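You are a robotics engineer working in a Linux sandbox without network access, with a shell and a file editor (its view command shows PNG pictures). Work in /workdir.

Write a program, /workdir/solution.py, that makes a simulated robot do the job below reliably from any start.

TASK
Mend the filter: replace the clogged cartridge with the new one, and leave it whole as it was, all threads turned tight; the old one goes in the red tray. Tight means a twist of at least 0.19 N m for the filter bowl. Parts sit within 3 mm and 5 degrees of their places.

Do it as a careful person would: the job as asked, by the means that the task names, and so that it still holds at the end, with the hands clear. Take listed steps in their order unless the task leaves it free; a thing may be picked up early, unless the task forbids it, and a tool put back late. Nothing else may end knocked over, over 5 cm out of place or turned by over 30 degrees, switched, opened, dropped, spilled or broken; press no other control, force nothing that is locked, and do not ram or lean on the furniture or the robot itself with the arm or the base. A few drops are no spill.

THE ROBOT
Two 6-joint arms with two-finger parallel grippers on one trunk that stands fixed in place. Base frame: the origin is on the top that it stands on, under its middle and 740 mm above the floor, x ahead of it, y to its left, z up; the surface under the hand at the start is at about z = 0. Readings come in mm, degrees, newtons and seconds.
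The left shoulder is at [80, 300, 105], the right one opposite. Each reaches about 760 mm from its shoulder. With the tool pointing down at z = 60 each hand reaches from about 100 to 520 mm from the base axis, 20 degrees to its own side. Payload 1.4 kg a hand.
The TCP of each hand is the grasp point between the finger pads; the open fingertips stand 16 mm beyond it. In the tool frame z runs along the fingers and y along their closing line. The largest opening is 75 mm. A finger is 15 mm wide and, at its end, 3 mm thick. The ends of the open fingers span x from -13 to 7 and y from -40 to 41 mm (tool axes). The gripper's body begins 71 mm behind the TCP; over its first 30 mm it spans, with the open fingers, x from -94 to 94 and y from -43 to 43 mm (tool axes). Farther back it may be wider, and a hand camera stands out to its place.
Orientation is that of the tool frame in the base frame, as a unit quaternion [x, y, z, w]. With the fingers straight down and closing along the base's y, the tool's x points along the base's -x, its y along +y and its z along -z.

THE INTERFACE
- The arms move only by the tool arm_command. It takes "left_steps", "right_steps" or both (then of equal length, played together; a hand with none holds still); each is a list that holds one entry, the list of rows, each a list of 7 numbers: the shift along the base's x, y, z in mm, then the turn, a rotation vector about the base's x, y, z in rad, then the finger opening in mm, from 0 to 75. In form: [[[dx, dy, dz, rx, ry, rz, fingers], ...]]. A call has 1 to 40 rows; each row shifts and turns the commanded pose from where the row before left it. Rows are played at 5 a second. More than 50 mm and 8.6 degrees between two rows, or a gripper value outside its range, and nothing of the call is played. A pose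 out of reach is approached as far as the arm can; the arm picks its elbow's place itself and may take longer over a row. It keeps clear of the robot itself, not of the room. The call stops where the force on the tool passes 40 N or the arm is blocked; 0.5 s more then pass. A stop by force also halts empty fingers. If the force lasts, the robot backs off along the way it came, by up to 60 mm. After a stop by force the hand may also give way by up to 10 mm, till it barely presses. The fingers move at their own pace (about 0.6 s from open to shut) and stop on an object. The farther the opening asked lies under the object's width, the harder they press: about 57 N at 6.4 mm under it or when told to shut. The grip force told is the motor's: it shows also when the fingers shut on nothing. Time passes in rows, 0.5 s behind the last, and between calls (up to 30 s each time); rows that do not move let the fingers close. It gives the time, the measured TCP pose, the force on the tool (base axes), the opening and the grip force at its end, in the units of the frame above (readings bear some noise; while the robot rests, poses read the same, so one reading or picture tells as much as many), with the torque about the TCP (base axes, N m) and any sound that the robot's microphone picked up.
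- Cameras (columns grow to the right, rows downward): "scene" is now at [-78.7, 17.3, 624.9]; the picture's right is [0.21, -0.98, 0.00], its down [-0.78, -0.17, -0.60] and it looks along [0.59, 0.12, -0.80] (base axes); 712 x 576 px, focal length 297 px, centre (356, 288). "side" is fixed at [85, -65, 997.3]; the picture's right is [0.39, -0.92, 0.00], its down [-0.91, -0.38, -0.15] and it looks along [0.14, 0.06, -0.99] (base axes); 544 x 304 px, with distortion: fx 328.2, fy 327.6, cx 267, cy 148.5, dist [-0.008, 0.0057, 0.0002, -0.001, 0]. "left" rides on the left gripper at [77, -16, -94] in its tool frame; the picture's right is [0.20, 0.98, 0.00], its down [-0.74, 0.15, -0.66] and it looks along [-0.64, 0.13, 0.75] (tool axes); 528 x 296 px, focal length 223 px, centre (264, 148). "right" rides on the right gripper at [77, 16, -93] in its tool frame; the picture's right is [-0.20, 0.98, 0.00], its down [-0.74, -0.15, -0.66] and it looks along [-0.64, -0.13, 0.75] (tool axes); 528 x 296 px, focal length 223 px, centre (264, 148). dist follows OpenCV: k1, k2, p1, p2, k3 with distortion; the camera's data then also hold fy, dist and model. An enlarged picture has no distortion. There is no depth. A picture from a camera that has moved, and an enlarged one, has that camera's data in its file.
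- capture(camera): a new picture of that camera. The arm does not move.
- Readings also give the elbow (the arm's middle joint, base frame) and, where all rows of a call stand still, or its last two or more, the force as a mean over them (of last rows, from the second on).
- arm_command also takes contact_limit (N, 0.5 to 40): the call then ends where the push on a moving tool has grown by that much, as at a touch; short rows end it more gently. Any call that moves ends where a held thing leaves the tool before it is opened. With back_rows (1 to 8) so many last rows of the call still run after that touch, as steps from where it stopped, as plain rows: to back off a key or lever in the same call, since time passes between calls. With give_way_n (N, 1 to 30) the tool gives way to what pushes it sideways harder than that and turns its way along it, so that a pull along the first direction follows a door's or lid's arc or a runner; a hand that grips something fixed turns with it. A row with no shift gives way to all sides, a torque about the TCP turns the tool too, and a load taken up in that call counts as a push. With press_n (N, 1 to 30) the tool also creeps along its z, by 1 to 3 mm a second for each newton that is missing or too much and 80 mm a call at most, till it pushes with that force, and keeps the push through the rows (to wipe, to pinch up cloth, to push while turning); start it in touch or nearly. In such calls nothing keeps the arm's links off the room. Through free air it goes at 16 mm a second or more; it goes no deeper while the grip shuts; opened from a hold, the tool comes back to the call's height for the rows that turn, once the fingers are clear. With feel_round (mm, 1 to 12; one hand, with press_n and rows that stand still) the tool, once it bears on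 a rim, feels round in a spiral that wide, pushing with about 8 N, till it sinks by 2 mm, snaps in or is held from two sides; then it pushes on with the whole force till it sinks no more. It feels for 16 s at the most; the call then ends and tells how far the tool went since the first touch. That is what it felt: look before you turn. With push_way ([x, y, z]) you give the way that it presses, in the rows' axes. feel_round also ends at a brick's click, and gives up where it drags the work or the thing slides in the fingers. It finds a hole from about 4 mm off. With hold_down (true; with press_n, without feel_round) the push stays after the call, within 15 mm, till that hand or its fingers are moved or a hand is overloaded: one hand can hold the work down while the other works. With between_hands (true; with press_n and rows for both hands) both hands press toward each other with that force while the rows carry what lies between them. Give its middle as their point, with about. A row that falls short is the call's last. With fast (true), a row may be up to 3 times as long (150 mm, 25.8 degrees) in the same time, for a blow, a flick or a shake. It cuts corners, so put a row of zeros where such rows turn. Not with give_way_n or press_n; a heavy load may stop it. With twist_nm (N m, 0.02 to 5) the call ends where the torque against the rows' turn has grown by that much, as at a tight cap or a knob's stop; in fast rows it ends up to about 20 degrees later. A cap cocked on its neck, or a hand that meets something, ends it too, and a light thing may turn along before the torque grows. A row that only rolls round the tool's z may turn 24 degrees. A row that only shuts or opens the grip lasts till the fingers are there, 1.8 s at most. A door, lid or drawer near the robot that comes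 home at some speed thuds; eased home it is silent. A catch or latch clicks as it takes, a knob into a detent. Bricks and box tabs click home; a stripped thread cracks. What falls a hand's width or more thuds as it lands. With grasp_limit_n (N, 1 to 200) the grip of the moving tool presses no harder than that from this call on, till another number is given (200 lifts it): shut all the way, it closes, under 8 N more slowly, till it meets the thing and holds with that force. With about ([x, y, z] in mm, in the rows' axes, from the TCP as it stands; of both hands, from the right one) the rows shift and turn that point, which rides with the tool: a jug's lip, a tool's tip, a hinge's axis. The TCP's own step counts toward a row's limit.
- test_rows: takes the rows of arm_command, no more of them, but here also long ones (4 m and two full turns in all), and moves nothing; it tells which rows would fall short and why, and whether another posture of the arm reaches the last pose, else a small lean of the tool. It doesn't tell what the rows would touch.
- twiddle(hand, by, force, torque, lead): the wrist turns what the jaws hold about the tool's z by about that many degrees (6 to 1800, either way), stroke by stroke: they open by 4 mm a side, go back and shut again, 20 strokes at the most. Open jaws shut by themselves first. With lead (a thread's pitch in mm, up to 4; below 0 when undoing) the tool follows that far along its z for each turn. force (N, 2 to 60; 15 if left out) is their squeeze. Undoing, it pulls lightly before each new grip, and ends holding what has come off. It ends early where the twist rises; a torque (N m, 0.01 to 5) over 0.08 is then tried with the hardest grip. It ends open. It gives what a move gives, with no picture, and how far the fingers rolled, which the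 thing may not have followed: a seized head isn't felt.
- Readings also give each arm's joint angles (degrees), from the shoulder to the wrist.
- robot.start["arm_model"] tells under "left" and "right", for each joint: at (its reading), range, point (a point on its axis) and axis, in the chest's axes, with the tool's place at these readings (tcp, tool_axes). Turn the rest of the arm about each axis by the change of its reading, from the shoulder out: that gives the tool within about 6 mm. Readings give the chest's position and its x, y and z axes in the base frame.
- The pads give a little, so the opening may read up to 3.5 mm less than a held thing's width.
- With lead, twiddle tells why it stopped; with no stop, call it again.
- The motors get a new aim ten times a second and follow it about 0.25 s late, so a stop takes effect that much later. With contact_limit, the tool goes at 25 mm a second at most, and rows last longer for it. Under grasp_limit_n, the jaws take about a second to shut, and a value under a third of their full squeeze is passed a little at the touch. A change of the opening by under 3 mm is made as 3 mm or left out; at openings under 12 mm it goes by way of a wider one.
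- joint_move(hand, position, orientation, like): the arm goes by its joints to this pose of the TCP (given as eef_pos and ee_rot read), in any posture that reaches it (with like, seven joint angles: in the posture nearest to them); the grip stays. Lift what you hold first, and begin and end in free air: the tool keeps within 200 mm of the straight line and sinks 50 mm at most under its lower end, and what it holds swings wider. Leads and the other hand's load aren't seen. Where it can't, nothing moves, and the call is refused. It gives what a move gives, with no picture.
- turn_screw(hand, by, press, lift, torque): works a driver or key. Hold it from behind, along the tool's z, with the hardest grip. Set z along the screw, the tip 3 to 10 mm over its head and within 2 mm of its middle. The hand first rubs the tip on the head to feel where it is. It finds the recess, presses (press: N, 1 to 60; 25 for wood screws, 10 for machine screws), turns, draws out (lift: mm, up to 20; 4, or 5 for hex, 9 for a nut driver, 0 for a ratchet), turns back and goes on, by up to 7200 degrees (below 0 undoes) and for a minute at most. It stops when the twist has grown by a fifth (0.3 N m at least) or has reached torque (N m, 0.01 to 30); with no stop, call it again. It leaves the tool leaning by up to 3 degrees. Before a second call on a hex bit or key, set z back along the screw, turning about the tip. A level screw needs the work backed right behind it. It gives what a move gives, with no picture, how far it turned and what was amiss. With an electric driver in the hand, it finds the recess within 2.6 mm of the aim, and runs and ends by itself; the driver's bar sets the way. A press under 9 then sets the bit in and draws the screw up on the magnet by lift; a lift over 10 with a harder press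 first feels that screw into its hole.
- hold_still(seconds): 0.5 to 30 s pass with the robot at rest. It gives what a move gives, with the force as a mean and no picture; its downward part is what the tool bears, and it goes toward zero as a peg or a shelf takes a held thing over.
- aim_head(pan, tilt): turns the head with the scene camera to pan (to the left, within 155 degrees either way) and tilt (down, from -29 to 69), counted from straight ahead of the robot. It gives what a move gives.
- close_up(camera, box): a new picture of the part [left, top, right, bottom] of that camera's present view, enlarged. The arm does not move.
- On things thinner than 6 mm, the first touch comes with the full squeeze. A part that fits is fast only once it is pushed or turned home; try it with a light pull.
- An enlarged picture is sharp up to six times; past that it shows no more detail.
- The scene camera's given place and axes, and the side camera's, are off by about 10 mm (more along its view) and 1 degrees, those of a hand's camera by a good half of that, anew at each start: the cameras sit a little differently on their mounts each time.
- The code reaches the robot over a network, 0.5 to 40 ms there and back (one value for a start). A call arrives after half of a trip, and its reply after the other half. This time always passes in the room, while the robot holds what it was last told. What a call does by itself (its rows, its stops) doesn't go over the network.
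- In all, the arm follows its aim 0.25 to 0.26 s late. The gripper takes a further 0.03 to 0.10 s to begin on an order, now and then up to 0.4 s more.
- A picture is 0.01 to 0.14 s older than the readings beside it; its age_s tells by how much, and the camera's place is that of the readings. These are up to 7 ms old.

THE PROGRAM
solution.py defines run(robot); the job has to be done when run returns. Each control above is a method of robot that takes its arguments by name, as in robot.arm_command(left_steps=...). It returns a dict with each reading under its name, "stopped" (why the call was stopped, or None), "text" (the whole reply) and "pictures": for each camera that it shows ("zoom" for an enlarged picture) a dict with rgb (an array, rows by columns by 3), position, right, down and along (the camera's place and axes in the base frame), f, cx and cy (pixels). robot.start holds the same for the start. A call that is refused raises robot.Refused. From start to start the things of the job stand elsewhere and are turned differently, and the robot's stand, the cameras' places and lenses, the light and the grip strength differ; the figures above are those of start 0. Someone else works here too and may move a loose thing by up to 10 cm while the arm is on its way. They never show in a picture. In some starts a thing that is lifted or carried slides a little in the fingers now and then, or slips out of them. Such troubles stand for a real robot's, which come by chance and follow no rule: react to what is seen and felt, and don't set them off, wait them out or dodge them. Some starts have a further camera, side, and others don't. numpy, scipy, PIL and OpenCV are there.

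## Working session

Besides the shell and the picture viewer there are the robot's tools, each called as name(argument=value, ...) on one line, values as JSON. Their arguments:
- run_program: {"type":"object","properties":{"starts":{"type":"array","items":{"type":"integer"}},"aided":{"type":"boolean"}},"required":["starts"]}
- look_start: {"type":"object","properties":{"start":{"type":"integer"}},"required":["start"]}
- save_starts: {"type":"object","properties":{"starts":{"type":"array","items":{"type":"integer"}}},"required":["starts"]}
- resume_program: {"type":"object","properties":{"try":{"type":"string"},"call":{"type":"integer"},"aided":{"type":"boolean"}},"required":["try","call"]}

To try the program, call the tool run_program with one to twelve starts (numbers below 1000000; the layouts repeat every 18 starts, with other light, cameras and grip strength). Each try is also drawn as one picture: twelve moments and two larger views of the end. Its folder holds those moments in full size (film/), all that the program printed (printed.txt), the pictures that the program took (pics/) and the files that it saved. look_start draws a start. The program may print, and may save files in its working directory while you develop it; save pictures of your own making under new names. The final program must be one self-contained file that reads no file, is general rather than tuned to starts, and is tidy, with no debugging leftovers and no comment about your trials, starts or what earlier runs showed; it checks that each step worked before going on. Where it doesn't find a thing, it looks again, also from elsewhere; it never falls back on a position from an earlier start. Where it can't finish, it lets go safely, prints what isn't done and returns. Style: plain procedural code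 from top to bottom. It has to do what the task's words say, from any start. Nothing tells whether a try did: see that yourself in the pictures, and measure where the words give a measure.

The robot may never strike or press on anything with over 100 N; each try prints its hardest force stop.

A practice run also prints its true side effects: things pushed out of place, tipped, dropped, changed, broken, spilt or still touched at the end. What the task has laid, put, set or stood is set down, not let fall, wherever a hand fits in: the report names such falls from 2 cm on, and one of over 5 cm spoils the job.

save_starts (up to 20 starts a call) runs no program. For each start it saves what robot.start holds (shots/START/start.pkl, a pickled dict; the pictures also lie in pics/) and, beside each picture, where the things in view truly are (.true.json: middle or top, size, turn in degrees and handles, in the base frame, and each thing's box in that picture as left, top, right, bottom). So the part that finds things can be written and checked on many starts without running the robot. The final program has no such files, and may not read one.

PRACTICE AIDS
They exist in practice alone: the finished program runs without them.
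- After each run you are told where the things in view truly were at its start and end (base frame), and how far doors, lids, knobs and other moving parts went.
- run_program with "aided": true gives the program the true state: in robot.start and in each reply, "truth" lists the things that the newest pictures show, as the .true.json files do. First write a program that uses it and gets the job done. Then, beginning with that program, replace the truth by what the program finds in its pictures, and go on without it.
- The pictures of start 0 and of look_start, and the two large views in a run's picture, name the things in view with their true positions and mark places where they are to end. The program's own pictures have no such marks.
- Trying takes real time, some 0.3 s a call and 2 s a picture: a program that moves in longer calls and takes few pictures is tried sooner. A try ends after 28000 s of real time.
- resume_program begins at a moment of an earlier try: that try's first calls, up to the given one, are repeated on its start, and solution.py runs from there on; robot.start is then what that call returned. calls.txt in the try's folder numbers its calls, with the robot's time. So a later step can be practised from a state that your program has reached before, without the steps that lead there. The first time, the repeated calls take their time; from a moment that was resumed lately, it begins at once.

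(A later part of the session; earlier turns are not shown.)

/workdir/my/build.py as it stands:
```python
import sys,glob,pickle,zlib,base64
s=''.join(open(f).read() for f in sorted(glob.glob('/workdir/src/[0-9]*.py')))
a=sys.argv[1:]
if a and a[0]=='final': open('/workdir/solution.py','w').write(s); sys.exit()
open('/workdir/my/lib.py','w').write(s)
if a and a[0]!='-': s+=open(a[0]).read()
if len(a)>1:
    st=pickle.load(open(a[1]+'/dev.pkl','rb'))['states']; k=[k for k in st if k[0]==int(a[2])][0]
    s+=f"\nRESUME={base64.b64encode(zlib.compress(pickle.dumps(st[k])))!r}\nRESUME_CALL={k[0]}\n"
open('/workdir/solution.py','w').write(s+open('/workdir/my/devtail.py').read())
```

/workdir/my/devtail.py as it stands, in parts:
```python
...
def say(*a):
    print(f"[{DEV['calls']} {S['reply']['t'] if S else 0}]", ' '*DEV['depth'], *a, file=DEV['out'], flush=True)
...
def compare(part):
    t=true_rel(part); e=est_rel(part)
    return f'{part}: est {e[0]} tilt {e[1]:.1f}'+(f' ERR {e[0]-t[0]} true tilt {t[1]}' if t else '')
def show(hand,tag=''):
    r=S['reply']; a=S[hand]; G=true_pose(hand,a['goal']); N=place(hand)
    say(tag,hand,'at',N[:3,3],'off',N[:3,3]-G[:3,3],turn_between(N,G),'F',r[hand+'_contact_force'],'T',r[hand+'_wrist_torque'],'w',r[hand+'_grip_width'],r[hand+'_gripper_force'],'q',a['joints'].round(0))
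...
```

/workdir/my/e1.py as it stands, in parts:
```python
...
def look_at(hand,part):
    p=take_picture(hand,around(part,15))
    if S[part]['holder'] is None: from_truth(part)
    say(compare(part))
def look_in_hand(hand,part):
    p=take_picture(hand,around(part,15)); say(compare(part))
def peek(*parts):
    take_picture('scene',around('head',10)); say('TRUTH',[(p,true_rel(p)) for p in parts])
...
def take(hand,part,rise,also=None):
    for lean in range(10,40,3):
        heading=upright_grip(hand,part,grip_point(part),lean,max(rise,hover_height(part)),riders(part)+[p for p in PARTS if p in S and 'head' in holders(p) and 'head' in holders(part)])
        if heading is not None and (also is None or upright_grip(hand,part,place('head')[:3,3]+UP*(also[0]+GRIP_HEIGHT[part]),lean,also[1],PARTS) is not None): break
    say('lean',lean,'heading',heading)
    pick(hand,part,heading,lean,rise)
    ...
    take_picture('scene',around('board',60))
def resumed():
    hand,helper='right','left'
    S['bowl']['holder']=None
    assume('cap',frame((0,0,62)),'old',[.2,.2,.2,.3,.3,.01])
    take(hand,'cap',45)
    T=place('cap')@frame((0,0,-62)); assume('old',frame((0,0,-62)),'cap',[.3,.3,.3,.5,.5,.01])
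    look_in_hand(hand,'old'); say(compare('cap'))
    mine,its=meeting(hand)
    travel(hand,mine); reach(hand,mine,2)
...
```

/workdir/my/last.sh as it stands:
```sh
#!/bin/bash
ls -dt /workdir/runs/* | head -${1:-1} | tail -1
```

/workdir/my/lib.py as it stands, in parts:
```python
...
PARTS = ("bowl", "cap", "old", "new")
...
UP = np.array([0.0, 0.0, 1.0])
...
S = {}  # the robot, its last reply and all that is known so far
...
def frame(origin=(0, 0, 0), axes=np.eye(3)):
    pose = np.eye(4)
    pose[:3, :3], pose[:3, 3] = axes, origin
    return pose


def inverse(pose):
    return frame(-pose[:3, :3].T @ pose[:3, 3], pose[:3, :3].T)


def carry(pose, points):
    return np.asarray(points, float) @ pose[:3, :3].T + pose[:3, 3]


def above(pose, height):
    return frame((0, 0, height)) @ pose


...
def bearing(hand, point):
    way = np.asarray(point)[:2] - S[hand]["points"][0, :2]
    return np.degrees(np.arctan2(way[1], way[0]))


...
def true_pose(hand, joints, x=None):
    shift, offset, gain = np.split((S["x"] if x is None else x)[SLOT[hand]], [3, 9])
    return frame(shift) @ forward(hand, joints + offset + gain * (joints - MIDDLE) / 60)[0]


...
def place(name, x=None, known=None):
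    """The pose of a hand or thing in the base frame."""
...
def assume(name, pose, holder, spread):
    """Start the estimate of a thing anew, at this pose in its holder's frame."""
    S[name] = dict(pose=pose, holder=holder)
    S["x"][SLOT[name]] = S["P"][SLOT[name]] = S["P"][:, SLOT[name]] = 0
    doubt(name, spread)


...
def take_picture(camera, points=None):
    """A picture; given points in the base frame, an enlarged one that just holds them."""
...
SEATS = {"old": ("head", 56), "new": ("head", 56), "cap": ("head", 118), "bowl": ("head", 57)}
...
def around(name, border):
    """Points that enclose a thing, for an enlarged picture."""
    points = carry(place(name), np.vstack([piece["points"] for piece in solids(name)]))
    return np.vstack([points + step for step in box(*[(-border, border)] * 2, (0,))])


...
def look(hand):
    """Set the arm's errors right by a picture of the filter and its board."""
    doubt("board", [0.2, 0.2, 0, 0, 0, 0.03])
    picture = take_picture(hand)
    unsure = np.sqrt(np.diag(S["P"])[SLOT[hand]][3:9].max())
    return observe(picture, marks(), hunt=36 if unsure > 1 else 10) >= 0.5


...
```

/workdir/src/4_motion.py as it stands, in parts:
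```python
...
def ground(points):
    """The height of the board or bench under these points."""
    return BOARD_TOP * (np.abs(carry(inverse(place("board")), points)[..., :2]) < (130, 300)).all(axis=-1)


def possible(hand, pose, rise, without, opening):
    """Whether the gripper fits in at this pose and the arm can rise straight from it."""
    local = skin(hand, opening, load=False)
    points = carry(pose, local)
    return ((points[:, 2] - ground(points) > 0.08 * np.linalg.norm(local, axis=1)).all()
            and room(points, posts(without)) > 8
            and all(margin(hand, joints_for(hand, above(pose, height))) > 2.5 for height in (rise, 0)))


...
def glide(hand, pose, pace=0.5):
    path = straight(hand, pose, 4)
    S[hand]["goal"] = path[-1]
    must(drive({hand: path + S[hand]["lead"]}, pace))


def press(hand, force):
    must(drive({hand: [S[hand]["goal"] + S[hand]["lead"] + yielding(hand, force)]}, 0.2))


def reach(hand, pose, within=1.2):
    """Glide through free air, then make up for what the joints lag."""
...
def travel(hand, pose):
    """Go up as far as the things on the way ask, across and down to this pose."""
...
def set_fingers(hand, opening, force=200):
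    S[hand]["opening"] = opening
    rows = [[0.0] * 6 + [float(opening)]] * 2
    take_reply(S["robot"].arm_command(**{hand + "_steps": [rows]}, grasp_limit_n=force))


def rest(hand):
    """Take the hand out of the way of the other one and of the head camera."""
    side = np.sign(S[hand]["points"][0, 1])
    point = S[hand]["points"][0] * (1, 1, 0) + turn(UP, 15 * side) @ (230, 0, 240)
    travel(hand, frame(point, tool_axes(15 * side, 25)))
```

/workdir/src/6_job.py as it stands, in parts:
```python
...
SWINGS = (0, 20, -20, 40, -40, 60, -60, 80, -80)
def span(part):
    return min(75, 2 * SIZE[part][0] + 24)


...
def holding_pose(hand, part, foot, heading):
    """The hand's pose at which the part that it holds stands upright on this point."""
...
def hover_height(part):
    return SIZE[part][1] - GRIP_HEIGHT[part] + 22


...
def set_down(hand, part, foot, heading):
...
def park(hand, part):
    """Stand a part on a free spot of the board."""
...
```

```bash
cd /workdir; cat $(my/last.sh)/log.txt | grep -v -e 'reach(' | cut -c1-200
```

```text
[151 314.1]  lean 16 heading 50.599648639836886
[151 314.1]  > pick right cap 50.599648639836886 16 45
[152 315.3]   set_fingers(1) right at [ 401.  -178.9  121. ] off [ 1.2  0.3 -2.4] [-0.1  0.  -0.1] F [0.4, -0.4, -0.5] T [0.01, -0.01, 0.02] w 64.0 0.0 q [18. 13. 91. 60. 88.  1.]
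[154 317.7]   observe 154 right ['head', 'board'] share 0.99 [ 0.8 -1.9 -1.2] [-0.3  0.2 -0.2]
[155 317.7]   cap: est [  0.1  -0.  126. ] tilt 0.1 ERR [-0.9 -0.  -0. ] true tilt 0
[161 323.7]   set_fingers(1) right at [304.4  -1.3 137.9] off [-0.1  0.8  0.2] [ 0.1 -0.1  0.1] F [0.6, 0.6, 0.0] T [0.0, -0.04, -0.04] w 38.5 22.0 q [49. 21. 77. 69. 88.  1.]
[163 325.1]  old: est [ -0.3  -1.2 137.1] tilt 0.5 ERR [ 0.7 -0.2  0.1] true tilt 1
[163 325.1]  cap: est [ -0.5  -1.4 172.1] tilt 0.5 ERR [ 0.5 -0.4  0.1] true tilt 1
[167 331.0]  old: est [-44.8  10.6 213.5] tilt 89.9 ERR [ 2.2  1.6 -0.5] true tilt 90
[168 331.0]  old: est [-44.8  10.6 213.5] tilt 89.9 ERR [ 2.2  1.6 -0.5] true tilt 90
[169 332.0]  set_fingers(1) left at [284.9 360.3 239.7] off [ 0.6  0.1 -0.6] [-0.  -0.2  0.1] F [0.0, 0.1, 0.3] T [-0.02, -0.01, -0.05] w 75.0 0.1 q [-14. -14.  92.  80.  91.   2.]
[171 337.2]  observe 171 left ['cap', 'old'] share 0.51 [0.3 0.5 0.2] [-0.  -0.   0.1] cap: est [-45.5 -24.9 213.2] tilt 90.0 ERR [ 1.5  1.1 -0.8] true tilt 90 old: est [-45.1  10.1 213.2] tilt 90.0 E
[172 337.2]  observe 172 left ['cap', 'old'] share 0.49 [-0.9  0.7 -0.3] [ 0.1 -0.  -0.2] cap: est [-45.3 -25.4 213.4] tilt 89.9 ERR [ 1.7  0.6 -0.6] true tilt 90 old: est [-45.2   9.5 213.3] tilt 89.
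[175 339.5]  observe 175 left ['cap', 'old'] share 0.71 [-0.6  0.8  0.4] [-0.1 -0.5  0.1] cap: est [-45.9 -25.9 213.4] tilt 90.0 ERR [ 1.1  0.1 -0.6] true tilt 90 old: est [-45.7   9.  213.5] tilt 89.
[176 339.5]  observe 176 left ['cap', 'old'] share 0.68 [-0.1  0.1  0. ] [-0. -0.  0.] cap: est [-45.9 -26.1 213.5] tilt 90.0 ERR [ 1.1 -0.1 -0.5] true tilt 90 old: est [-45.6   8.9 213.6] tilt 89.9 E
[182 343.7]  set_fingers(1) left at [260.4  31.1 212.2] off [ 1.2 -0.8 -0.6] [ 0.1  0.1 -0. ] F [-0.3, -0.1, 0.2] T [0.0, 0.0, 0.0] w 30.8 51.8 q [ 24. -10. 153. -60.  34.  68.]
[183 344.6]  set_fingers(1) right at [259.  -37.8 214. ] off [ 1.1 -0.  -2. ] [-0.2 -0.5 -0.2] F [0.4, 0.2, -0.3] T [0.04, 0.02, 0.0] w 38.3 50.0 q [ 23. -19. 155. -39.  38.  97.]
[185 345.4]  3 right at [259.7 -38.2 214. ] off [ 1.7 -0.5 -2. ] [-0.2 -0.5 -0.2] F [0.2, 2.8, -0.2] T [0.01, 0.04, 0.0] w 38.3 50.4 q [ 23. -19. 155. -39.  38.  97.]
[185 345.4]  3 left at [261.5  32.  212.2] off [ 2.3  0.1 -0.6] [0.1 0.2 0.2] F [-0.2, -2.1, 0.1] T [0.0, -0.03, 0.0] w 30.8 52.0 q [ 24. -10. 153. -60.  34.  68.]
[185 345.4]  apart 1.3959537566329772
[186 346.2]  6 right at [259.7 -38.6 214. ] off [ 1.8 -0.9 -2. ] [-0.4 -0.2 -0.3] F [0.2, 6.3, 0.7] T [-0.13, 0.02, 0.01] w 38.3 50.6 q [ 23. -19. 155. -38.  38.  97.]
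[186 346.2]  6 left at [261.4  31.9 212.2] off [ 2.2  0.  -0.6] [0.1 0.2 0.2] F [0.9, -5.2, 1.0] T [0.08, -0.02, -0.05] w 30.8 51.4 q [ 24. -10. 153. -60.  34.  68.]
[186 346.2]  apart 1.689320089189053
[187 347.0]  9 right at [259.9 -38.6 214.1] off [ 2.  -0.9 -1.9] [-0.4 -0.4 -0.4] F [0.8, 8.1, 0.3] T [0.01, 0.06, 0.05] w 38.3 50.5 q [ 23. -19. 155. -38.  38.  97.]
[187 347.0]  9 left at [261.4  32.  212. ] off [ 2.2  0.  -0.8] [-0.   0.2  0. ] F [-0.9, -7.3, 0.0] T [-0.01, -0.01, 0.0] w 30.8 51.5 q [ 24. -10. 153. -61.  33.  69.]
[187 347.0]  apart 1.7052588875394719
[188 347.7]  12 right at [259.8 -38.7 214. ] off [ 1.9 -1.  -2. ] [-0.3 -0.4 -0.4] F [-0.1, 11.7, 0.2] T [0.0, 0.01, -0.03] w 38.3 50.7 q [ 23. -19. 155. -38.  38.  97.]
[188 347.7]  12 left at [261.5  32.1 211.9] off [ 2.3  0.1 -0.8] [0.  0.1 0.1] F [-0.1, -10.9, 0.9] T [0.02, 0.0, 0.01] w 30.8 51.4 q [ 24. -10. 153. -61.  33.  68.]
[188 347.7]  apart 1.907227367937665
[189 348.6]  15 right at [260.8 -41.3 214.5] off [ 2.9 -3.6 -1.5] [-0.3 -0.5 -0.5] F [2.5, 7.9, -1.5] T [0.06, -0.04, 0.01] w 38.3 50.5 q [ 22. -19. 155. -38.  37.  97.]
[189 348.6]  15 left at [262.5  33.8 212.4] off [ 3.3  1.9 -0.4] [-0.1  0.   0.2] F [-0.7, -9.2, 1.4] T [0.01, 0.04, 0.0] w 30.8 51.7 q [ 24. -10. 153. -61.  33.  69.]
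[189 348.6]  apart 6.2084653989214615
[190 349.4]  18 right at [266.7 -47.7 214.9] off [  8.8 -10.   -1.1] [-0.3 -0.6 -2.4] F [0.5, 0.3, -0.5] T [-0.02, -0.02, 0.0] w 38.3 50.1 q [ 21. -20. 155. -38.  38.  97.]
[190 349.4]  18 left at [268.   41.7 210.8] off [ 8.8  9.8 -1.9] [0.5 0.  1.9] F [0.6, -0.2, -0.1] T [0.0, 0.0, 0.03] w 30.8 51.7 q [ 22. -11. 153. -59.  33.  68.]
[190 349.4]  apart 20.539234787416206
[194 351.7]  > park right cap
[194 351.7]   TROUBLE no free spot
[194 351.7]  Traceback (most recent call last):
  File "solution.py", line 992, in run
    resumed()
    ~~~~~~~^^
  File "solution.py", line 908, in resumed
    park(hand,'cap'); look_at(hand,'cap'); rest(hand)
    ~~~~^^^^^^^^^^^^
  File "solution.py", line 972, in g
    try: return f(*a,**k)
                ~^^^^^^^^
  File "solution.py", line 767, in park
    raise Trouble("no free spot")
<run_path>.Trouble: no free spot

[194 351.7]  real 67.49511456489563 cpu 1.744657336
```

```bash
cd /workdir; python3 - <<'EOF'
p='src/4_motion.py'; s=open(p).read()
s=s.replace("(points[:, 2] - ground(points) > 0.08 * np.linalg.norm(local, axis=1)).all()","(points[:, 2] - ground(points) > 0.08 * np.hypot(local[:, 0], local[:, 2])).all()")
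open(p,'w').write(s)
p='my/e1.py'; s=open(p).read()
s=s.replace("def resumed():","def resumed1():")
s+='''
def insert(hand,part,forces,height,clear):
    seat=carry(place(SEATS[part][0]),(0,0,height))
    for swing in SWINGS:
        heading=bearing(hand,seat)+swing
        if possible(hand,holding_pose(hand,part,seat,heading),clear+8,PARTS,span(part)): break
    travel(hand,above(holding_pose(hand,part,seat,heading),clear+8))
    look(hand); look_in_hand(hand,part); peek(part)
    seat=carry(place(SEATS[part][0]),(0,0,height))
    pose=holding_pose(hand,part,seat,heading)
    reach(hand,above(pose,clear+2),1)
    look_in_hand(hand,part); peek(part)
    glide(hand,pose,.2); show(hand,'in'); peek(part)
    for f in forces:
        press(hand,-f*UP); say(compare(part))
    peek(part)
    press(hand,0*UP)
    set_fingers(hand,span(part))
    assume(part,frame((0,0,height)),'head',[.5,.5,1,1,1,.01])
    glide(hand,above(true_pose(hand,S[hand]['goal']),hover_height(part)))
    look(hand); look_at(hand,part); peek(part)
def resumed():
    hand,helper='right','left'
    T=place('cap')
    assume('cap',inverse(place(hand))@T,hand,[1,1,1,1,1,1])
    park(hand,'cap'); look_at(hand,'cap'); rest(hand)
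    foot=carry(place('tray'),(0,0,4))
    set_down(helper,'old',foot,bearing(helper,foot)); look_at(helper,'old'); rest(helper)
    take_picture('scene',around('board',60))
    take(hand,'new',25,(56,30)); look_in_hand(hand,'new')
    insert(hand,'new',(3,6),56,16)
    take(hand,'cap',25,(118,30)); look_in_hand(hand,'cap')
    insert(hand,'cap',(3,6,10,15,20,25),118,8)
    take(hand,'bowl',25,(66,80)); look_in_hand(hand,'bowl')
    insert(hand,'bowl',(3,5),66,68)
    rest(hand)
'''
open(p,'w').write(s)
EOF
python3 my/build.py my/e1.py runs/014_start1 194
```

```text
(no output)
```

resume_program(try="runs/014_start1", call=194, aided=true)

```text
start 1: the program ran to its end; ended at 462 s after 132 calls; force stops 0; side effects: none; picture: runs/015_start1/film.png
truly, at the start (base frame, mm): new cartridge middle [303.0, -250.0, 47.0], turned -54.0 degrees; centring cap middle [300.0, 0.0, 126.0], turned -90.0 degrees; filter bowl middle [300.0, 0.0, 98.0], turned -90.0 degrees; clogged cartridge middle [300.0, 0.0, 91.0], turned -90.0 degrees; scrap tray top [310.0, 205.0, 16.0], turned -90.0 degrees; teal t-shirt middle [439.0, -408.0, 29.0], its own corners (two of the hem, then the upper outer ends) [[493.0, -392.0, 1.0], [481.0, -455.0, 1.0], [447.0, -508.0, 2.0], [394.0, -392.0, 1.0]], the middle of its top edge [444.0, -462.0, 27.0], 21% lying open; red tray middle [310.0, 205.0, 27.0], turned -90.0 degrees; yellow t-shirt middle [526.0, 456.0, 35.0], its own corners (two of the hem, then the upper outer ends) [[622.0, 470.0, 2.0], [535.0, 490.0, 2.0], [450.0, 523.0, 1.0], [565.0, 369.0, 1.0]], the middle of its top edge [440.0, 406.0, 9.0], 22% lying open; filter parts board middle [345.0, 0.0, 12.0], turned -90.0 degrees; filter head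 middle [300.0, 0.0, 42.0], turned -90.0 degrees; filter leaflet middle [620.0, 16.0, 133.0], turned -87.0 degrees
truly, at the end (base frame, mm): new cartridge middle [300.0, -1.0, 91.0], turned -11.0 degrees; centring cap middle [301.0, 0.0, 126.0], turned -84.0 degrees; filter bowl middle [301.0, 0.0, 107.0], turned 68.0 degrees; clogged cartridge middle [307.0, 204.0, 51.0], turned 160.0 degrees; scrap tray top [310.0, 205.0, 16.0], turned -90.0 degrees; red tray middle [310.0, 205.0, 27.0], turned -90.0 degrees; teal t-shirt middle [439.0, -408.0, 29.0], its own corners (two of the hem, then the upper outer ends) [[493.0, -392.0, 1.0], [481.0, -455.0, 1.0], [447.0, -508.0, 2.0], [394.0, -392.0, 1.0]], the middle of its top edge [444.0, -462.0, 27.0], 21% lying open; yellow t-shirt middle [526.0, 456.0, 35.0], its own corners (two of the hem, then the upper outer ends) [[622.0, 470.0, 2.0], [535.0, 490.0, 2.0], [450.0, 523.0, 1.0], [565.0, 369.0, 1.0]], the middle of its top edge [440.0, 406.0, 9.0], 22% lying open; filter head middle [301.0, 0.0, 42.0], turned -90.0 degrees; filter parts board middle [345.0, 0.0, 12.0], turned -90.0 degrees
```

```bash
cd /workdir; cat $(my/last.sh)/log.txt | grep -v -e 'reach(' -e set_fingers | sed 's/ T \[.*//; s/array//g' | cut -c1-150
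```

```text
[194 351.7]  > park right cap
[194 351.7]   > set_down right cap 7.515961632094487
[196 355.9]    observe 196 right ['head', 'board'] share 1.00 [1.4 1.5 1.2] [ 0.3 -0.3  0.2]
[197 355.9]    cap: est [  56.8 -255.9   47.8] tilt 1.2 ERR [-0.2  0.1 -0.2] true tilt 2
[201 359.4]    press(1) right at [ 360.5 -258.1   31. ] off [ 0.2  1.7 -0.7] [-0.1  0.2  0.6] F [-1.0, -0.1, 2.8]
[202 360.1]    press(1) right at [ 360.6 -258.1   31.1] off [ 0.3  1.6 -0.6] [0.1 0.1 0.7] F [0.7, 1.0, 3.0]
[205 362.2]  cap: est [  55.  -258.    19.9] tilt 0.0 ERR [ 0.  -0.  -0.1] true tilt 0
[205 362.2]  > rest right
[206 364.4]  > set_down left old -20.64843472232063
[208 369.0]   observe 208 left ['head', 'board'] share 0.80 [ 0.4 -1.9 -0.8] [-0.3 -0.7 -0.5]
[209 369.0]   old: est [  9.9 203.5  74.9] tilt 0.6 ERR [ 1.9 -0.5 -1.1] true tilt 179
[213 372.3]   press(1) left at [311.5 204.3  73.4] off [-1.  -0.7 -2.4] [ 0.1  0.2 -0.3] F [-0.3, -0.8, 4.4]
[214 373.0]   press(1) left at [311.7 204.7  73.5] off [-0.8 -0.3 -2.3] [-0.   0.2 -0.2] F [0.3, -0.5, 0.8]
[217 375.3]  old: est [  7.2 204.8  47. ] tilt 0.0 ERR [ 0.2  0.8 -4. ] true tilt 180
[217 375.3]  > rest left
[219 377.3]  lean 10 heading 12.652724316287708
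[219 377.3]  > pick right new 12.652724316287708 10 25
[222 380.1]   observe 222 right ['head', 'board'] share 0.93 [ 1.6 -0.9 -1.6] [-0.1 -0.1 -0.1]
[223 380.1]   new: est [   3. -250.   47.] tilt 0.0 ERR [ 0. -0. -0.] true tilt 0
[231 388.0]  new: est [   2.1 -250.8   70. ] tilt 0.4 ERR [ 0.1 -0.8  0. ] true tilt 0
[231 388.0]  > insert right new 56 16
[233 390.8]   observe 233 right ['head', 'board'] share 0.98 [-1.7 -1.8  0.4] [-0.4  0.2  0.2]
[234 390.8]   new: est [  1.4  -1.4 114.1] tilt 0.8 ERR [-0.6 -0.4  2.1] true tilt 1
[235 390.8]   TRUTH [('new', (([  2.,  -1., 112.]), 1, -15.0))]
[241 394.6]   new: est [  0.8   0.4 108.7] tilt 0.2 ERR [ 0.8 -0.6  1.7] true tilt 0
[242 394.6]   TRUTH [('new', (([  0.,   1., 107.]), 0, -17.0))]
[243 396.1]   in right at [304.1  -2.3 115. ] off [-0.6 -0.2  1.7] [-0.2 -0.1  0.2] F [1.9, 0.3, 2.3]
[244 396.1]   TRUTH [('new', (([ 0.,  0., 91.]), 0, -17.0))]
[245 397.0]   press(1) right at [304.5  -2.8 114.6] off [-0.2 -0.7  1.4] [-0.  -0.2  0.1] F [0.0, 0.9, 3.6]
[245 397.0]   new: est [-0.1 -0.7 92.4] tilt 0.2 ERR [-0.1 -0.7  1.4] true tilt 0
[246 398.0]   press(1) right at [304.7  -2.8 114. ] off [-0.  -0.7  0.8] [-0.1 -0.3  0.1] F [-0.4, -0.4, 6.1]
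[246 398.0]   new: est [ 0.1 -0.7 91.8] tilt 0.3 ERR [ 0.1 -0.7  0.8] true tilt 0
[247 398.0]   TRUTH [('new', (([ 0.,  0., 91.]), 0, -17.0))]
[248 399.1]   press(1) right at [305.5  -3.4 115.3] off [ 0.7 -1.3  2. ] [-0.1 -0.4 -0. ] F [-0.6, -0.8, -0.9]
[251 401.6]   observe 251 right ['head', 'board'] share 0.97 [-0.3 -0.  -0.1] [-0.  -0.  -0.1]
[252 401.6]   new: est [ 0.1 -0.  91. ] tilt 0.1 ERR [ 0.1 -0.  -0. ] true tilt 0
[253 401.6]   TRUTH [('new', (([ 0.,  0., 91.]), 0, -17.0))]
[253 401.6]  lean 13 heading 7.833575823155077
[253 401.6]  > pick right cap 7.833575823155077 13 25
[256 406.1]   observe 256 right ['head', 'board'] share 0.98 [1.5 1.2 1. ] [ 0.1 -0.3  0.1]
[257 406.1]   cap: est [  55.  -258.    19.9] tilt 0.0 ERR [ 0.  -0.  -0.1] true tilt 0
[268 415.1]  cap: est [  55.3 -257.8   41.8] tilt 0.3 ERR [-0.7  2.2 -0.2] true tilt 0
[268 415.1]  > insert right cap 118 8
[270 418.5]   observe 270 right ['head', 'board'] share 0.97 [-0.3 -1.3 -0.8] [-0.3  0.2 -0.1]
[271 418.5]   cap: est [  2.6  -1.  140.2] tilt 0.8 ERR [-0.4 -0.   0.2] true tilt 1
[272 418.5]   TRUTH [('cap', (([  3.,  -1., 140.]), 1, -85.0))]
[278 422.4]   cap: est [ -0.1   0.4 134.5] tilt 0.0 ERR [-0.1 -0.6  0.5] true tilt 0
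[279 422.4]   TRUTH [('cap', (([  0.,   1., 134.]), 0, -87.0))]
[280 423.6]   in right at [304.3  -2.6 146.9] off [-0.2  0.4  7.9] [ 0.9 -0.7  0.2] F [0.9, 1.1, 4.8]
[281 423.6]   TRUTH [('cap', (([  0.,   2., 134.]), 1, -87.0))]
[282 424.6]   press(1) right at [304.2  -2.4 146.6] off [-0.3  0.6  7.7] [ 1.  -0.8  0.2] F [0.5, 1.0, 7.3]
[282 424.6]   cap: est [ -0.    0.8 133.7] tilt 1.3 ERR [-0.  -1.2 -0.3] true tilt 1
[283 425.5]   press(1) right at [304.3  -2.5 145.9] off [-0.3  0.5  7. ] [ 0.9 -0.8  0.2] F [-0.1, 1.2, 9.7]
[283 425.5]   cap: est [  0.1   0.7 133. ] tilt 1.2 ERR [ 0.1 -1.3 -1. ] true tilt 1
[284 426.5]   press(1) right at [305.2  -2.3 145.3] off [0.6 0.6 6.4] [ 0.6 -1.   0. ] F [-1.2, -0.9, 11.6]
[284 426.5]   cap: est [  1.    0.7 132.4] tilt 1.1 ERR [ 1.  -1.3 -1.6] true tilt 1
[285 427.4]   press(1) right at [305.9  -3.  135.9] off [ 1.3 -0.1 -3.1] [-0.5 -0.3  0.1] F [0.9, -1.1, 13.3]
[285 427.4]   cap: est [  1.6  -0.2 122.9] tilt 0.6 ERR [  1.6  -2.2 -11.1] true tilt 1
[286 428.4]   press(1) right at [306.3  -3.1 135.2] off [ 1.7 -0.2 -3.8] [-0.7 -0.4  0.1] F [0.0, -0.2, 18.4]
[286 428.4]   cap: est [  2.   -0.4 122.2] tilt 0.8 ERR [  2.   -2.4 -11.8] true tilt 1
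[287 429.3]   press(1) right at [306.6  -3.3 134.7] off [ 2.1 -0.4 -4.3] [-0.7 -0.3  0.1] F [-0.4, -0.1, 22.4]
[287 429.3]   cap: est [  2.3  -0.6 121.7] tilt 0.8 ERR [  2.3  -2.6 -12.3] true tilt 1
[288 429.3]   TRUTH [('cap', (([  1.,   1., 126.]), 1, -84.0))]
[289 431.9]   press(1) right at [305.5  -3.3 137.3] off [ 1.  -0.3 -1.7] [-0.4 -0.1 -0.1] F [-1.1, -0.9, -1.4]
[292 434.2]   observe 292 right ['head', 'board'] share 0.97 [-0.2  0.3  0.4] [ 0.  -0.1  0.1]
[293 434.2]   cap: est [  0.2  -0.  126. ] tilt 0.1 ERR [ 0.2 -0.  -0. ] true tilt 0
[294 434.2]   TRUTH [('cap', (([  0.,   0., 126.]), 0, -84.0))]
[294 434.2]  lean 19 heading 19.341668443793512
[294 434.2]  > pick right bowl 19.341668443793512 19 25
[297 437.9]   observe 297 right ['head', 'board'] share 0.98 [0.2 0.3 0.2] [ 0.  -0.1  0.1]
[298 437.9]   bowl: est [  96.1 -170.    52.9] tilt 0.0 ERR [ 0.1 -0.  -0.1] true tilt 0
[305 444.1]  bowl: est [  94.3 -170.5   71.9] tilt 0.7 ERR [0.3 0.5 0.9] true tilt 1
[305 444.1]  > insert right bowl 66 68
[307 446.9]   observe 307 right ['head', 'board'] share 1.00 [-0.2  0.  -1. ] [-0.1  0.1  0. ]
[308 446.9]   bowl: est [  1.7   0.6 180.2] tilt 0.9 ERR [ 1.7 -0.4  0.2] true tilt 1
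[309 446.9]   TRUTH [('bowl', (([  0.,   1., 180.]), 1, 69.0))]
[313 449.3]   bowl: est [ -0.1   0.8 176. ] tilt 0.2 ERR [ 1.9 -1.2  1. ] true tilt 0
[314 449.3]   TRUTH [('bowl', (([ -2.,   2., 175.]), 0, 68.0))]
[315 453.2]   in right at [303.3  -1.3 137. ] off [-0.2  1.1  2.7] [ 0.2 -0.1  0.2] F [0.1, -1.2, 0.1]
[316 453.2]   TRUTH [('bowl', (([ -2.,   2., 109.]), 0, 68.0))]
[317 454.1]   press(1) right at [302.7  -1.1 137. ] off [-0.9  1.3  2.7] [ 0.2 -0.3  0.2] F [1.3, 1.2, 4.0]
[317 454.1]   bowl: est [ -0.6   1.4 109.2] tilt 0.3 ERR [ 1.4 -0.6  0.2] true tilt 0
[318 454.9]   press(1) right at [303.4  -2.  136.8] off [-0.1  0.4  2.5] [ 0.1 -0.3  0. ] F [-0.6, -0.6, 2.9]
[318 454.9]   bowl: est [  0.1   0.4 109. ] tilt 0.3 ERR [ 2.1 -1.6  0. ] true tilt 0
[319 454.9]   TRUTH [('bowl', (([ -2.,   2., 109.]), 0, 67.0))]
[320 456.1]   press(1) right at [303.8  -1.8 136.6] off [0.3 0.7 2.3] [ 0.4 -0.3 -0. ] F [1.1, 1.9, 0.5]
[323 458.6]   observe 323 right ['head', 'board', 'cap'] share 0.98 [0.1 0.3 0.5] [ 0.  -0.1  0.1] cap: est [  0.3  -0.1 125.7] tilt 0.1 ERR [ 0.3 -0.
[324 458.6]   bowl: est [  0.1  -0.  106.5] tilt 0.1 ERR [ 0.1 -0.  -0.5] true tilt 0
[325 458.6]   TRUTH [('bowl', (([  0.,   0., 107.]), 0, 68.0))]
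[325 458.6]  > rest right
[326 461.9]  real 167.44169449806213 cpu 2.594251291
```

```bash
cd /workdir && wc -l src/* my/e1.py my/devtail.py && cat src/1_geometry.py src/2_shapes.py
```

```text
  202 src/1_geometry.py
   57 src/2_shapes.py
  158 src/3_fit.py
  172 src/4_motion.py
   81 src/5_find.py
  146 src/6_job.py
  131 my/e1.py
   83 my/devtail.py
 1030 total
"""Replace the cartridge of the filter.

All lengths are mm and all angles degrees. A pose is a 4 x 4 matrix. The origin of a round part is
the middle of its foot, with z along its axis. One Kalman filter holds the errors of the arms, the
cameras and the things; it is fed by fitting the outlines of known shapes to the pictures.
"""
import itertools

import cv2
import numpy as np
from scipy.spatial.transform import Rotation

HANDS = ("left", "right")
PARTS = ("bowl", "cap", "old", "new")
THINGS = ("scene", "left camera", "right camera", "board", "head", "tray") + PARTS
SLOT = {name: np.arange(6) + 6 * i for i, name in enumerate(THINGS)}
SLOT.update({hand: np.arange(15) + 15 * i + 6 * len(THINGS) for i, hand in enumerate(HANDS)})

SIZE = {"bowl": (28, 81), "cap": (20, 16), "old": (16, 70), "new": (16, 70)}  # radius, height
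BOARD_TOP = 12
PEGS = ((-47, -170), (81, -255))
UP = np.array([0.0, 0.0, 1.0])

JOINTS = [0, 1, 3, 4, 5, 6]  # the readings list one more, which is fixed
MIDDLE = np.array([0, 10, 85, 70, 90, 0])
STIFFNESS = np.radians([80, 80, 80, 10, 10, 10])  # N m a degree

S = {}  # the robot, its last reply and all that is known so far


class Trouble(Exception):
    """A step did not work."""


# ---------------------------------------------------------------- poses

def turn(axis, degrees):
    x, y, z = axis
    k = np.array([[0, -z, y], [z, 0, -x], [-y, x, 0.0]]) / np.sqrt(x * x + y * y + z * z)
    a = np.radians(degrees)
    return np.eye(3) + np.sin(a) * k + (1 - np.cos(a)) * k @ k


def turn_by(vector):
    size = np.linalg.norm(vector)
    return turn(vector, size) if size > 1e-9 else np.eye(3)


def turn_between(new, old):
    return np.degrees(Rotation.from_matrix(new[:3, :3] @ old[:3, :3].T).as_rotvec())


def frame(origin=(0, 0, 0), axes=np.eye(3)):
    pose = np.eye(4)
    pose[:3, :3], pose[:3, 3] = axes, origin
    return pose


def inverse(pose):
    return frame(-pose[:3, :3].T @ pose[:3, 3], pose[:3, :3].T)


def carry(pose, points):
    return np.asarray(points, float) @ pose[:3, :3].T + pose[:3, 3]


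def above(pose, height):
    return frame((0, 0, height)) @ pose


def tool_axes(heading, lean=0.0):
    """The fingers point down and, by the lean, toward the heading; they close across it."""
    return turn(UP, heading) @ turn((0, 1, 0), -lean) @ np.diag([-1.0, 1.0, -1.0])


def camera_pose(picture):
    axes = np.column_stack([picture[k] for k in ("right", "down", "along")])
    return frame(picture["position"], Rotation.from_matrix(axes).as_matrix())


def read_pose(hand):
    reply = S["reply"]
    return frame(reply[hand + "_eef_pos"], Rotation.from_quat(reply[hand + "_ee_rot"]).as_matrix())


# ---------------------------------------------------------------- the arms' joints

def forward(hand, joints):
    """The tool's pose, and a point on each joint's axis and its direction."""
    arm = S[hand]
    pose, points, axes = np.eye(4), [], []
    for point, axis, angle in zip(arm["points"], arm["axes"], joints - arm["at"]):
        points.append(carry(pose, point))
        axes.append(pose[:3, :3] @ axis)
        rotation = turn(axis, angle)
        pose = pose @ frame(point - rotation @ point, rotation)
    return pose @ arm["tool"], np.array(points), np.array(axes)


def solve(hand, pose, joints):
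    for _ in range(30):
        now, points, axes = forward(hand, joints)
        miss = np.r_[pose[:3, 3] - now[:3, 3], 200 * np.radians(turn_between(pose, now))]
        if np.abs(miss).max() < 0.01:
            return joints
        slope = np.vstack([np.cross(axes, now[:3, 3] - points).T, 200 * axes.T])
        step = np.degrees(np.linalg.solve(slope.T @ slope + 4 * np.eye(6), slope.T @ miss))
        joints = joints + step / max(1, np.abs(step).max() / 25)
    return np.full(6, np.nan)


def bearing(hand, point):
    way = np.asarray(point)[:2] - S[hand]["points"][0, :2]
    return np.degrees(np.arctan2(way[1], way[0]))


def joints_for(hand, pose, near=None):
    """What the motors read when the tool truly is at this pose."""
    shift, offset, gain = np.split(S["x"][SLOT[hand]], [3, 9])
    if near is None:
        near = MIDDLE + np.eye(6)[0] * bearing(hand, pose[:3, 3]) * S[hand]["axes"][0, 2]
    return MIDDLE + (solve(hand, frame(-shift) @ pose, near) - offset - MIDDLE) / (1 + gain / 60)


def margin(hand, joints):
    """How far the joints stay from their limits."""
    low, high = S[hand]["range"].T
    return np.nan_to_num(np.min(np.minimum(joints - low, high - joints)), nan=-99)


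def true_pose(hand, joints, x=None):
    shift, offset, gain = np.split((S["x"] if x is None else x)[SLOT[hand]], [3, 9])
    return frame(shift) @ forward(hand, joints + offset + gain * (joints - MIDDLE) / 60)[0]


# ---------------------------------------------------------------- where things are

def place(name, x=None, known=None):
    """The pose of a hand or thing in the base frame."""
    x = S["x"] if x is None else x
    known = {} if known is None else known
    if name is None:
        return np.eye(4)
    if name in HANDS and name not in known:
        known[name] = true_pose(name, S[name]["joints"], x)
    if name not in known:
        pose, error = S[name]["pose"], x[SLOT[name]]
        local = frame(pose[:3, 3] + error[:3], turn_by(error[3:]) @ pose[:3, :3])
        known[name] = place(S[name]["holder"], x, known) @ local
    return known[name]


def holders(name):
    """The thing, what it rides on, and so on down to a hand or the bench."""
    if name is None:
        return []
    return [name] + ([] if name in HANDS else holders(S[name]["holder"]))


def doubt(name, spread):
    S["P"][SLOT[name], SLOT[name]] += np.square(spread)


def assume(name, pose, holder, spread):
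    """Start the estimate of a thing anew, at this pose in its holder's frame."""
    S[name] = dict(pose=pose, holder=holder)
    S["x"][SLOT[name]] = S["P"][SLOT[name]] = S["P"][:, SLOT[name]] = 0
    doubt(name, spread)


def hand_over(name, holder, spread):
    assume(name, inverse(place(holder)) @ place(name), holder, spread)


def take_reply(reply):
    S["reply"] = reply
    for hand in HANDS:
        rough = np.array(reply[hand + "_joint angles"])[JOINTS]
        fine = solve(hand, read_pose(hand), rough)
        S[hand]["joints"] = rough if np.isnan(fine).any() else fine


def begin(robot):
    start, size = robot.start, 6 * len(THINGS) + 30
    S.clear()
    S.update(robot=robot, reply=start, first=start["pictures"], trunk=start["chest position"][:2], x=np.zeros(size), P=np.zeros((size, size)))
    chest = frame(start["chest position"], np.array(start["chest axes"]).T)
    for hand in HANDS:
        model = start["arm_model"][hand]
        axes = np.array(model["axis"])[JOINTS] @ chest[:3, :3].T
        tool = frame(model["tcp"], Rotation.from_matrix(np.array(model["tool_axes"]).T).as_matrix())
        S[hand] = dict(at=np.array(model["at"])[JOINTS], range=np.array(model["range"])[JOINTS],
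                       points=carry(chest, np.array(model["point"])[JOINTS]), tool=chest @ tool,
                       axes=axes / np.linalg.norm(axes, axis=1, keepdims=True),
                       aim=read_pose(hand), lead=np.zeros(6), opening=75)
        doubt(hand, [5, 5, 4, 1.5, 1.2, 1.2, 2.5, 2.5, 2.5, 1.2, 1.5, 1, 0.8, 0.6, 0.4])
        mount = inverse(read_pose(hand)) @ camera_pose(start["pictures"][hand])
        assume(hand + " camera", mount, hand, [6, 5, 6, 0.5, 0.5, 0.5])
    assume("scene", camera_pose(start["pictures"]["scene"]), None, [8, 8, 12, 1, 1, 1])
    take_reply(start)
    for hand in HANDS:
        S[hand]["goal"] = S[hand]["seen at"] = S[hand]["joints"]


# ---------------------------------------------------------------- shapes

def lathe(*profile):
    angles = np.linspace(0, 2 * np.pi, 40, endpoint=False)
    return np.array([(radius * np.cos(a), radius * np.sin(a), z) for radius, z in profile for a in angles])


def box(xs, ys, zs):
    return np.array(list(itertools.product(xs, ys, zs)), float)


def solid(points, cue=None, layer=0):
    """A convex piece. The cue is what sets it off in a picture; a higher layer hides a lower one."""
    return dict(points=np.asarray(points, float), cue=cue, layer=layer)


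def build_shapes():
    board = [solid(np.vstack([box((-130, 130), range(-300, 301, 50), (0, BOARD_TOP)),
                              box(range(-130, 131, 52), (-300, 300), (0, BOARD_TOP))]), "warm")]
    head = [solid(np.vstack([box((-50, 50), (-80, 80), (12, 20)), box((-49, 49), (-79, 79), (21,))]), "cool", 1),
            solid(lathe((34, 21), (34, 53), (33.2, 54.8), (31.3, 55.6)), "cool", 2),
            solid(lathe((26.2, 55.6)), "warm", 3), solid(lathe((23, 57), (23, 72)), None, 4)]
    for side in (-1, 1):
        for profile, cue, layer in ((((12.6, 25), (12.6, 47)), "cool", 2), (((14, 47), (14, 57)), None, 3),
                                    (((9.5, 57), (9.5, 66.5)), "warm", 2)):
            head.append(solid(lathe(*profile)[:, [0, 2, 1]] * (1, side, 1) + (0, 0, 37), cue, layer))
        for block in (box((50, 61), (56, 75), (12, 24)), box((26, 44), (80, 91), (12, 24))):
            head += [solid(block * (end, side, 1), None, 2) for end in (-1, 1)]
    tray = [solid(np.vstack([lathe((7, 0), (9, 30)) + corner for corner in box((-55, 55), (-55, 55), (0,))]), "red", 2)]
    return dict(board=board, head=head, tray=tray,
                bowl=[solid(lathe((27, 0), (27, 81)), "cool", 5)],
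                cap=[solid(lathe((20, 0), (20, 15), (19, 16)), "red", 6)],
                old=[solid(lathe((16, 0), (16, 70)), "dark", 5)],
                new=[solid(lathe((16, 0), (16, 70)), "white", 5)])


SHAPES = build_shapes()


def solids(name):
    if name not in HANDS:
        return SHAPES[name]
    tip = [(6.1, 0, 16), (-4.5, 0, 16), (6.1, 2.5, 16), (-4.5, 2.5, 16)]
    middle = [(6.4, 0.9, -10.8), (6.4, 7.2, -10.8), (-16.7, 0, 2.3)]
    base = [(6.3, 2.9, -43), (6.3, 20.8, -43), (-57.8, 2.8, -43)]
    root = base + [(7, 25, -55), (7, 22, -75), (-70, 22, -75), (-70, 3, -75), (20, 3, -75)]
    pieces = [solid(box((-70, 18), (-60, 60), (-85, -71)), None, 9)]
    for side in (-1, 1):
        for points, cue, layer in ((tip + middle, "dark", 8), (middle + base, "dark", 8), (root, None, 9)):
            pieces.append(solid((np.array(points) + (0, width(name) / 2, 0)) * (1, side, 1), cue, layer))
    return pieces


def width(hand):
    return S["reply"][hand + "_grip_width"]
```

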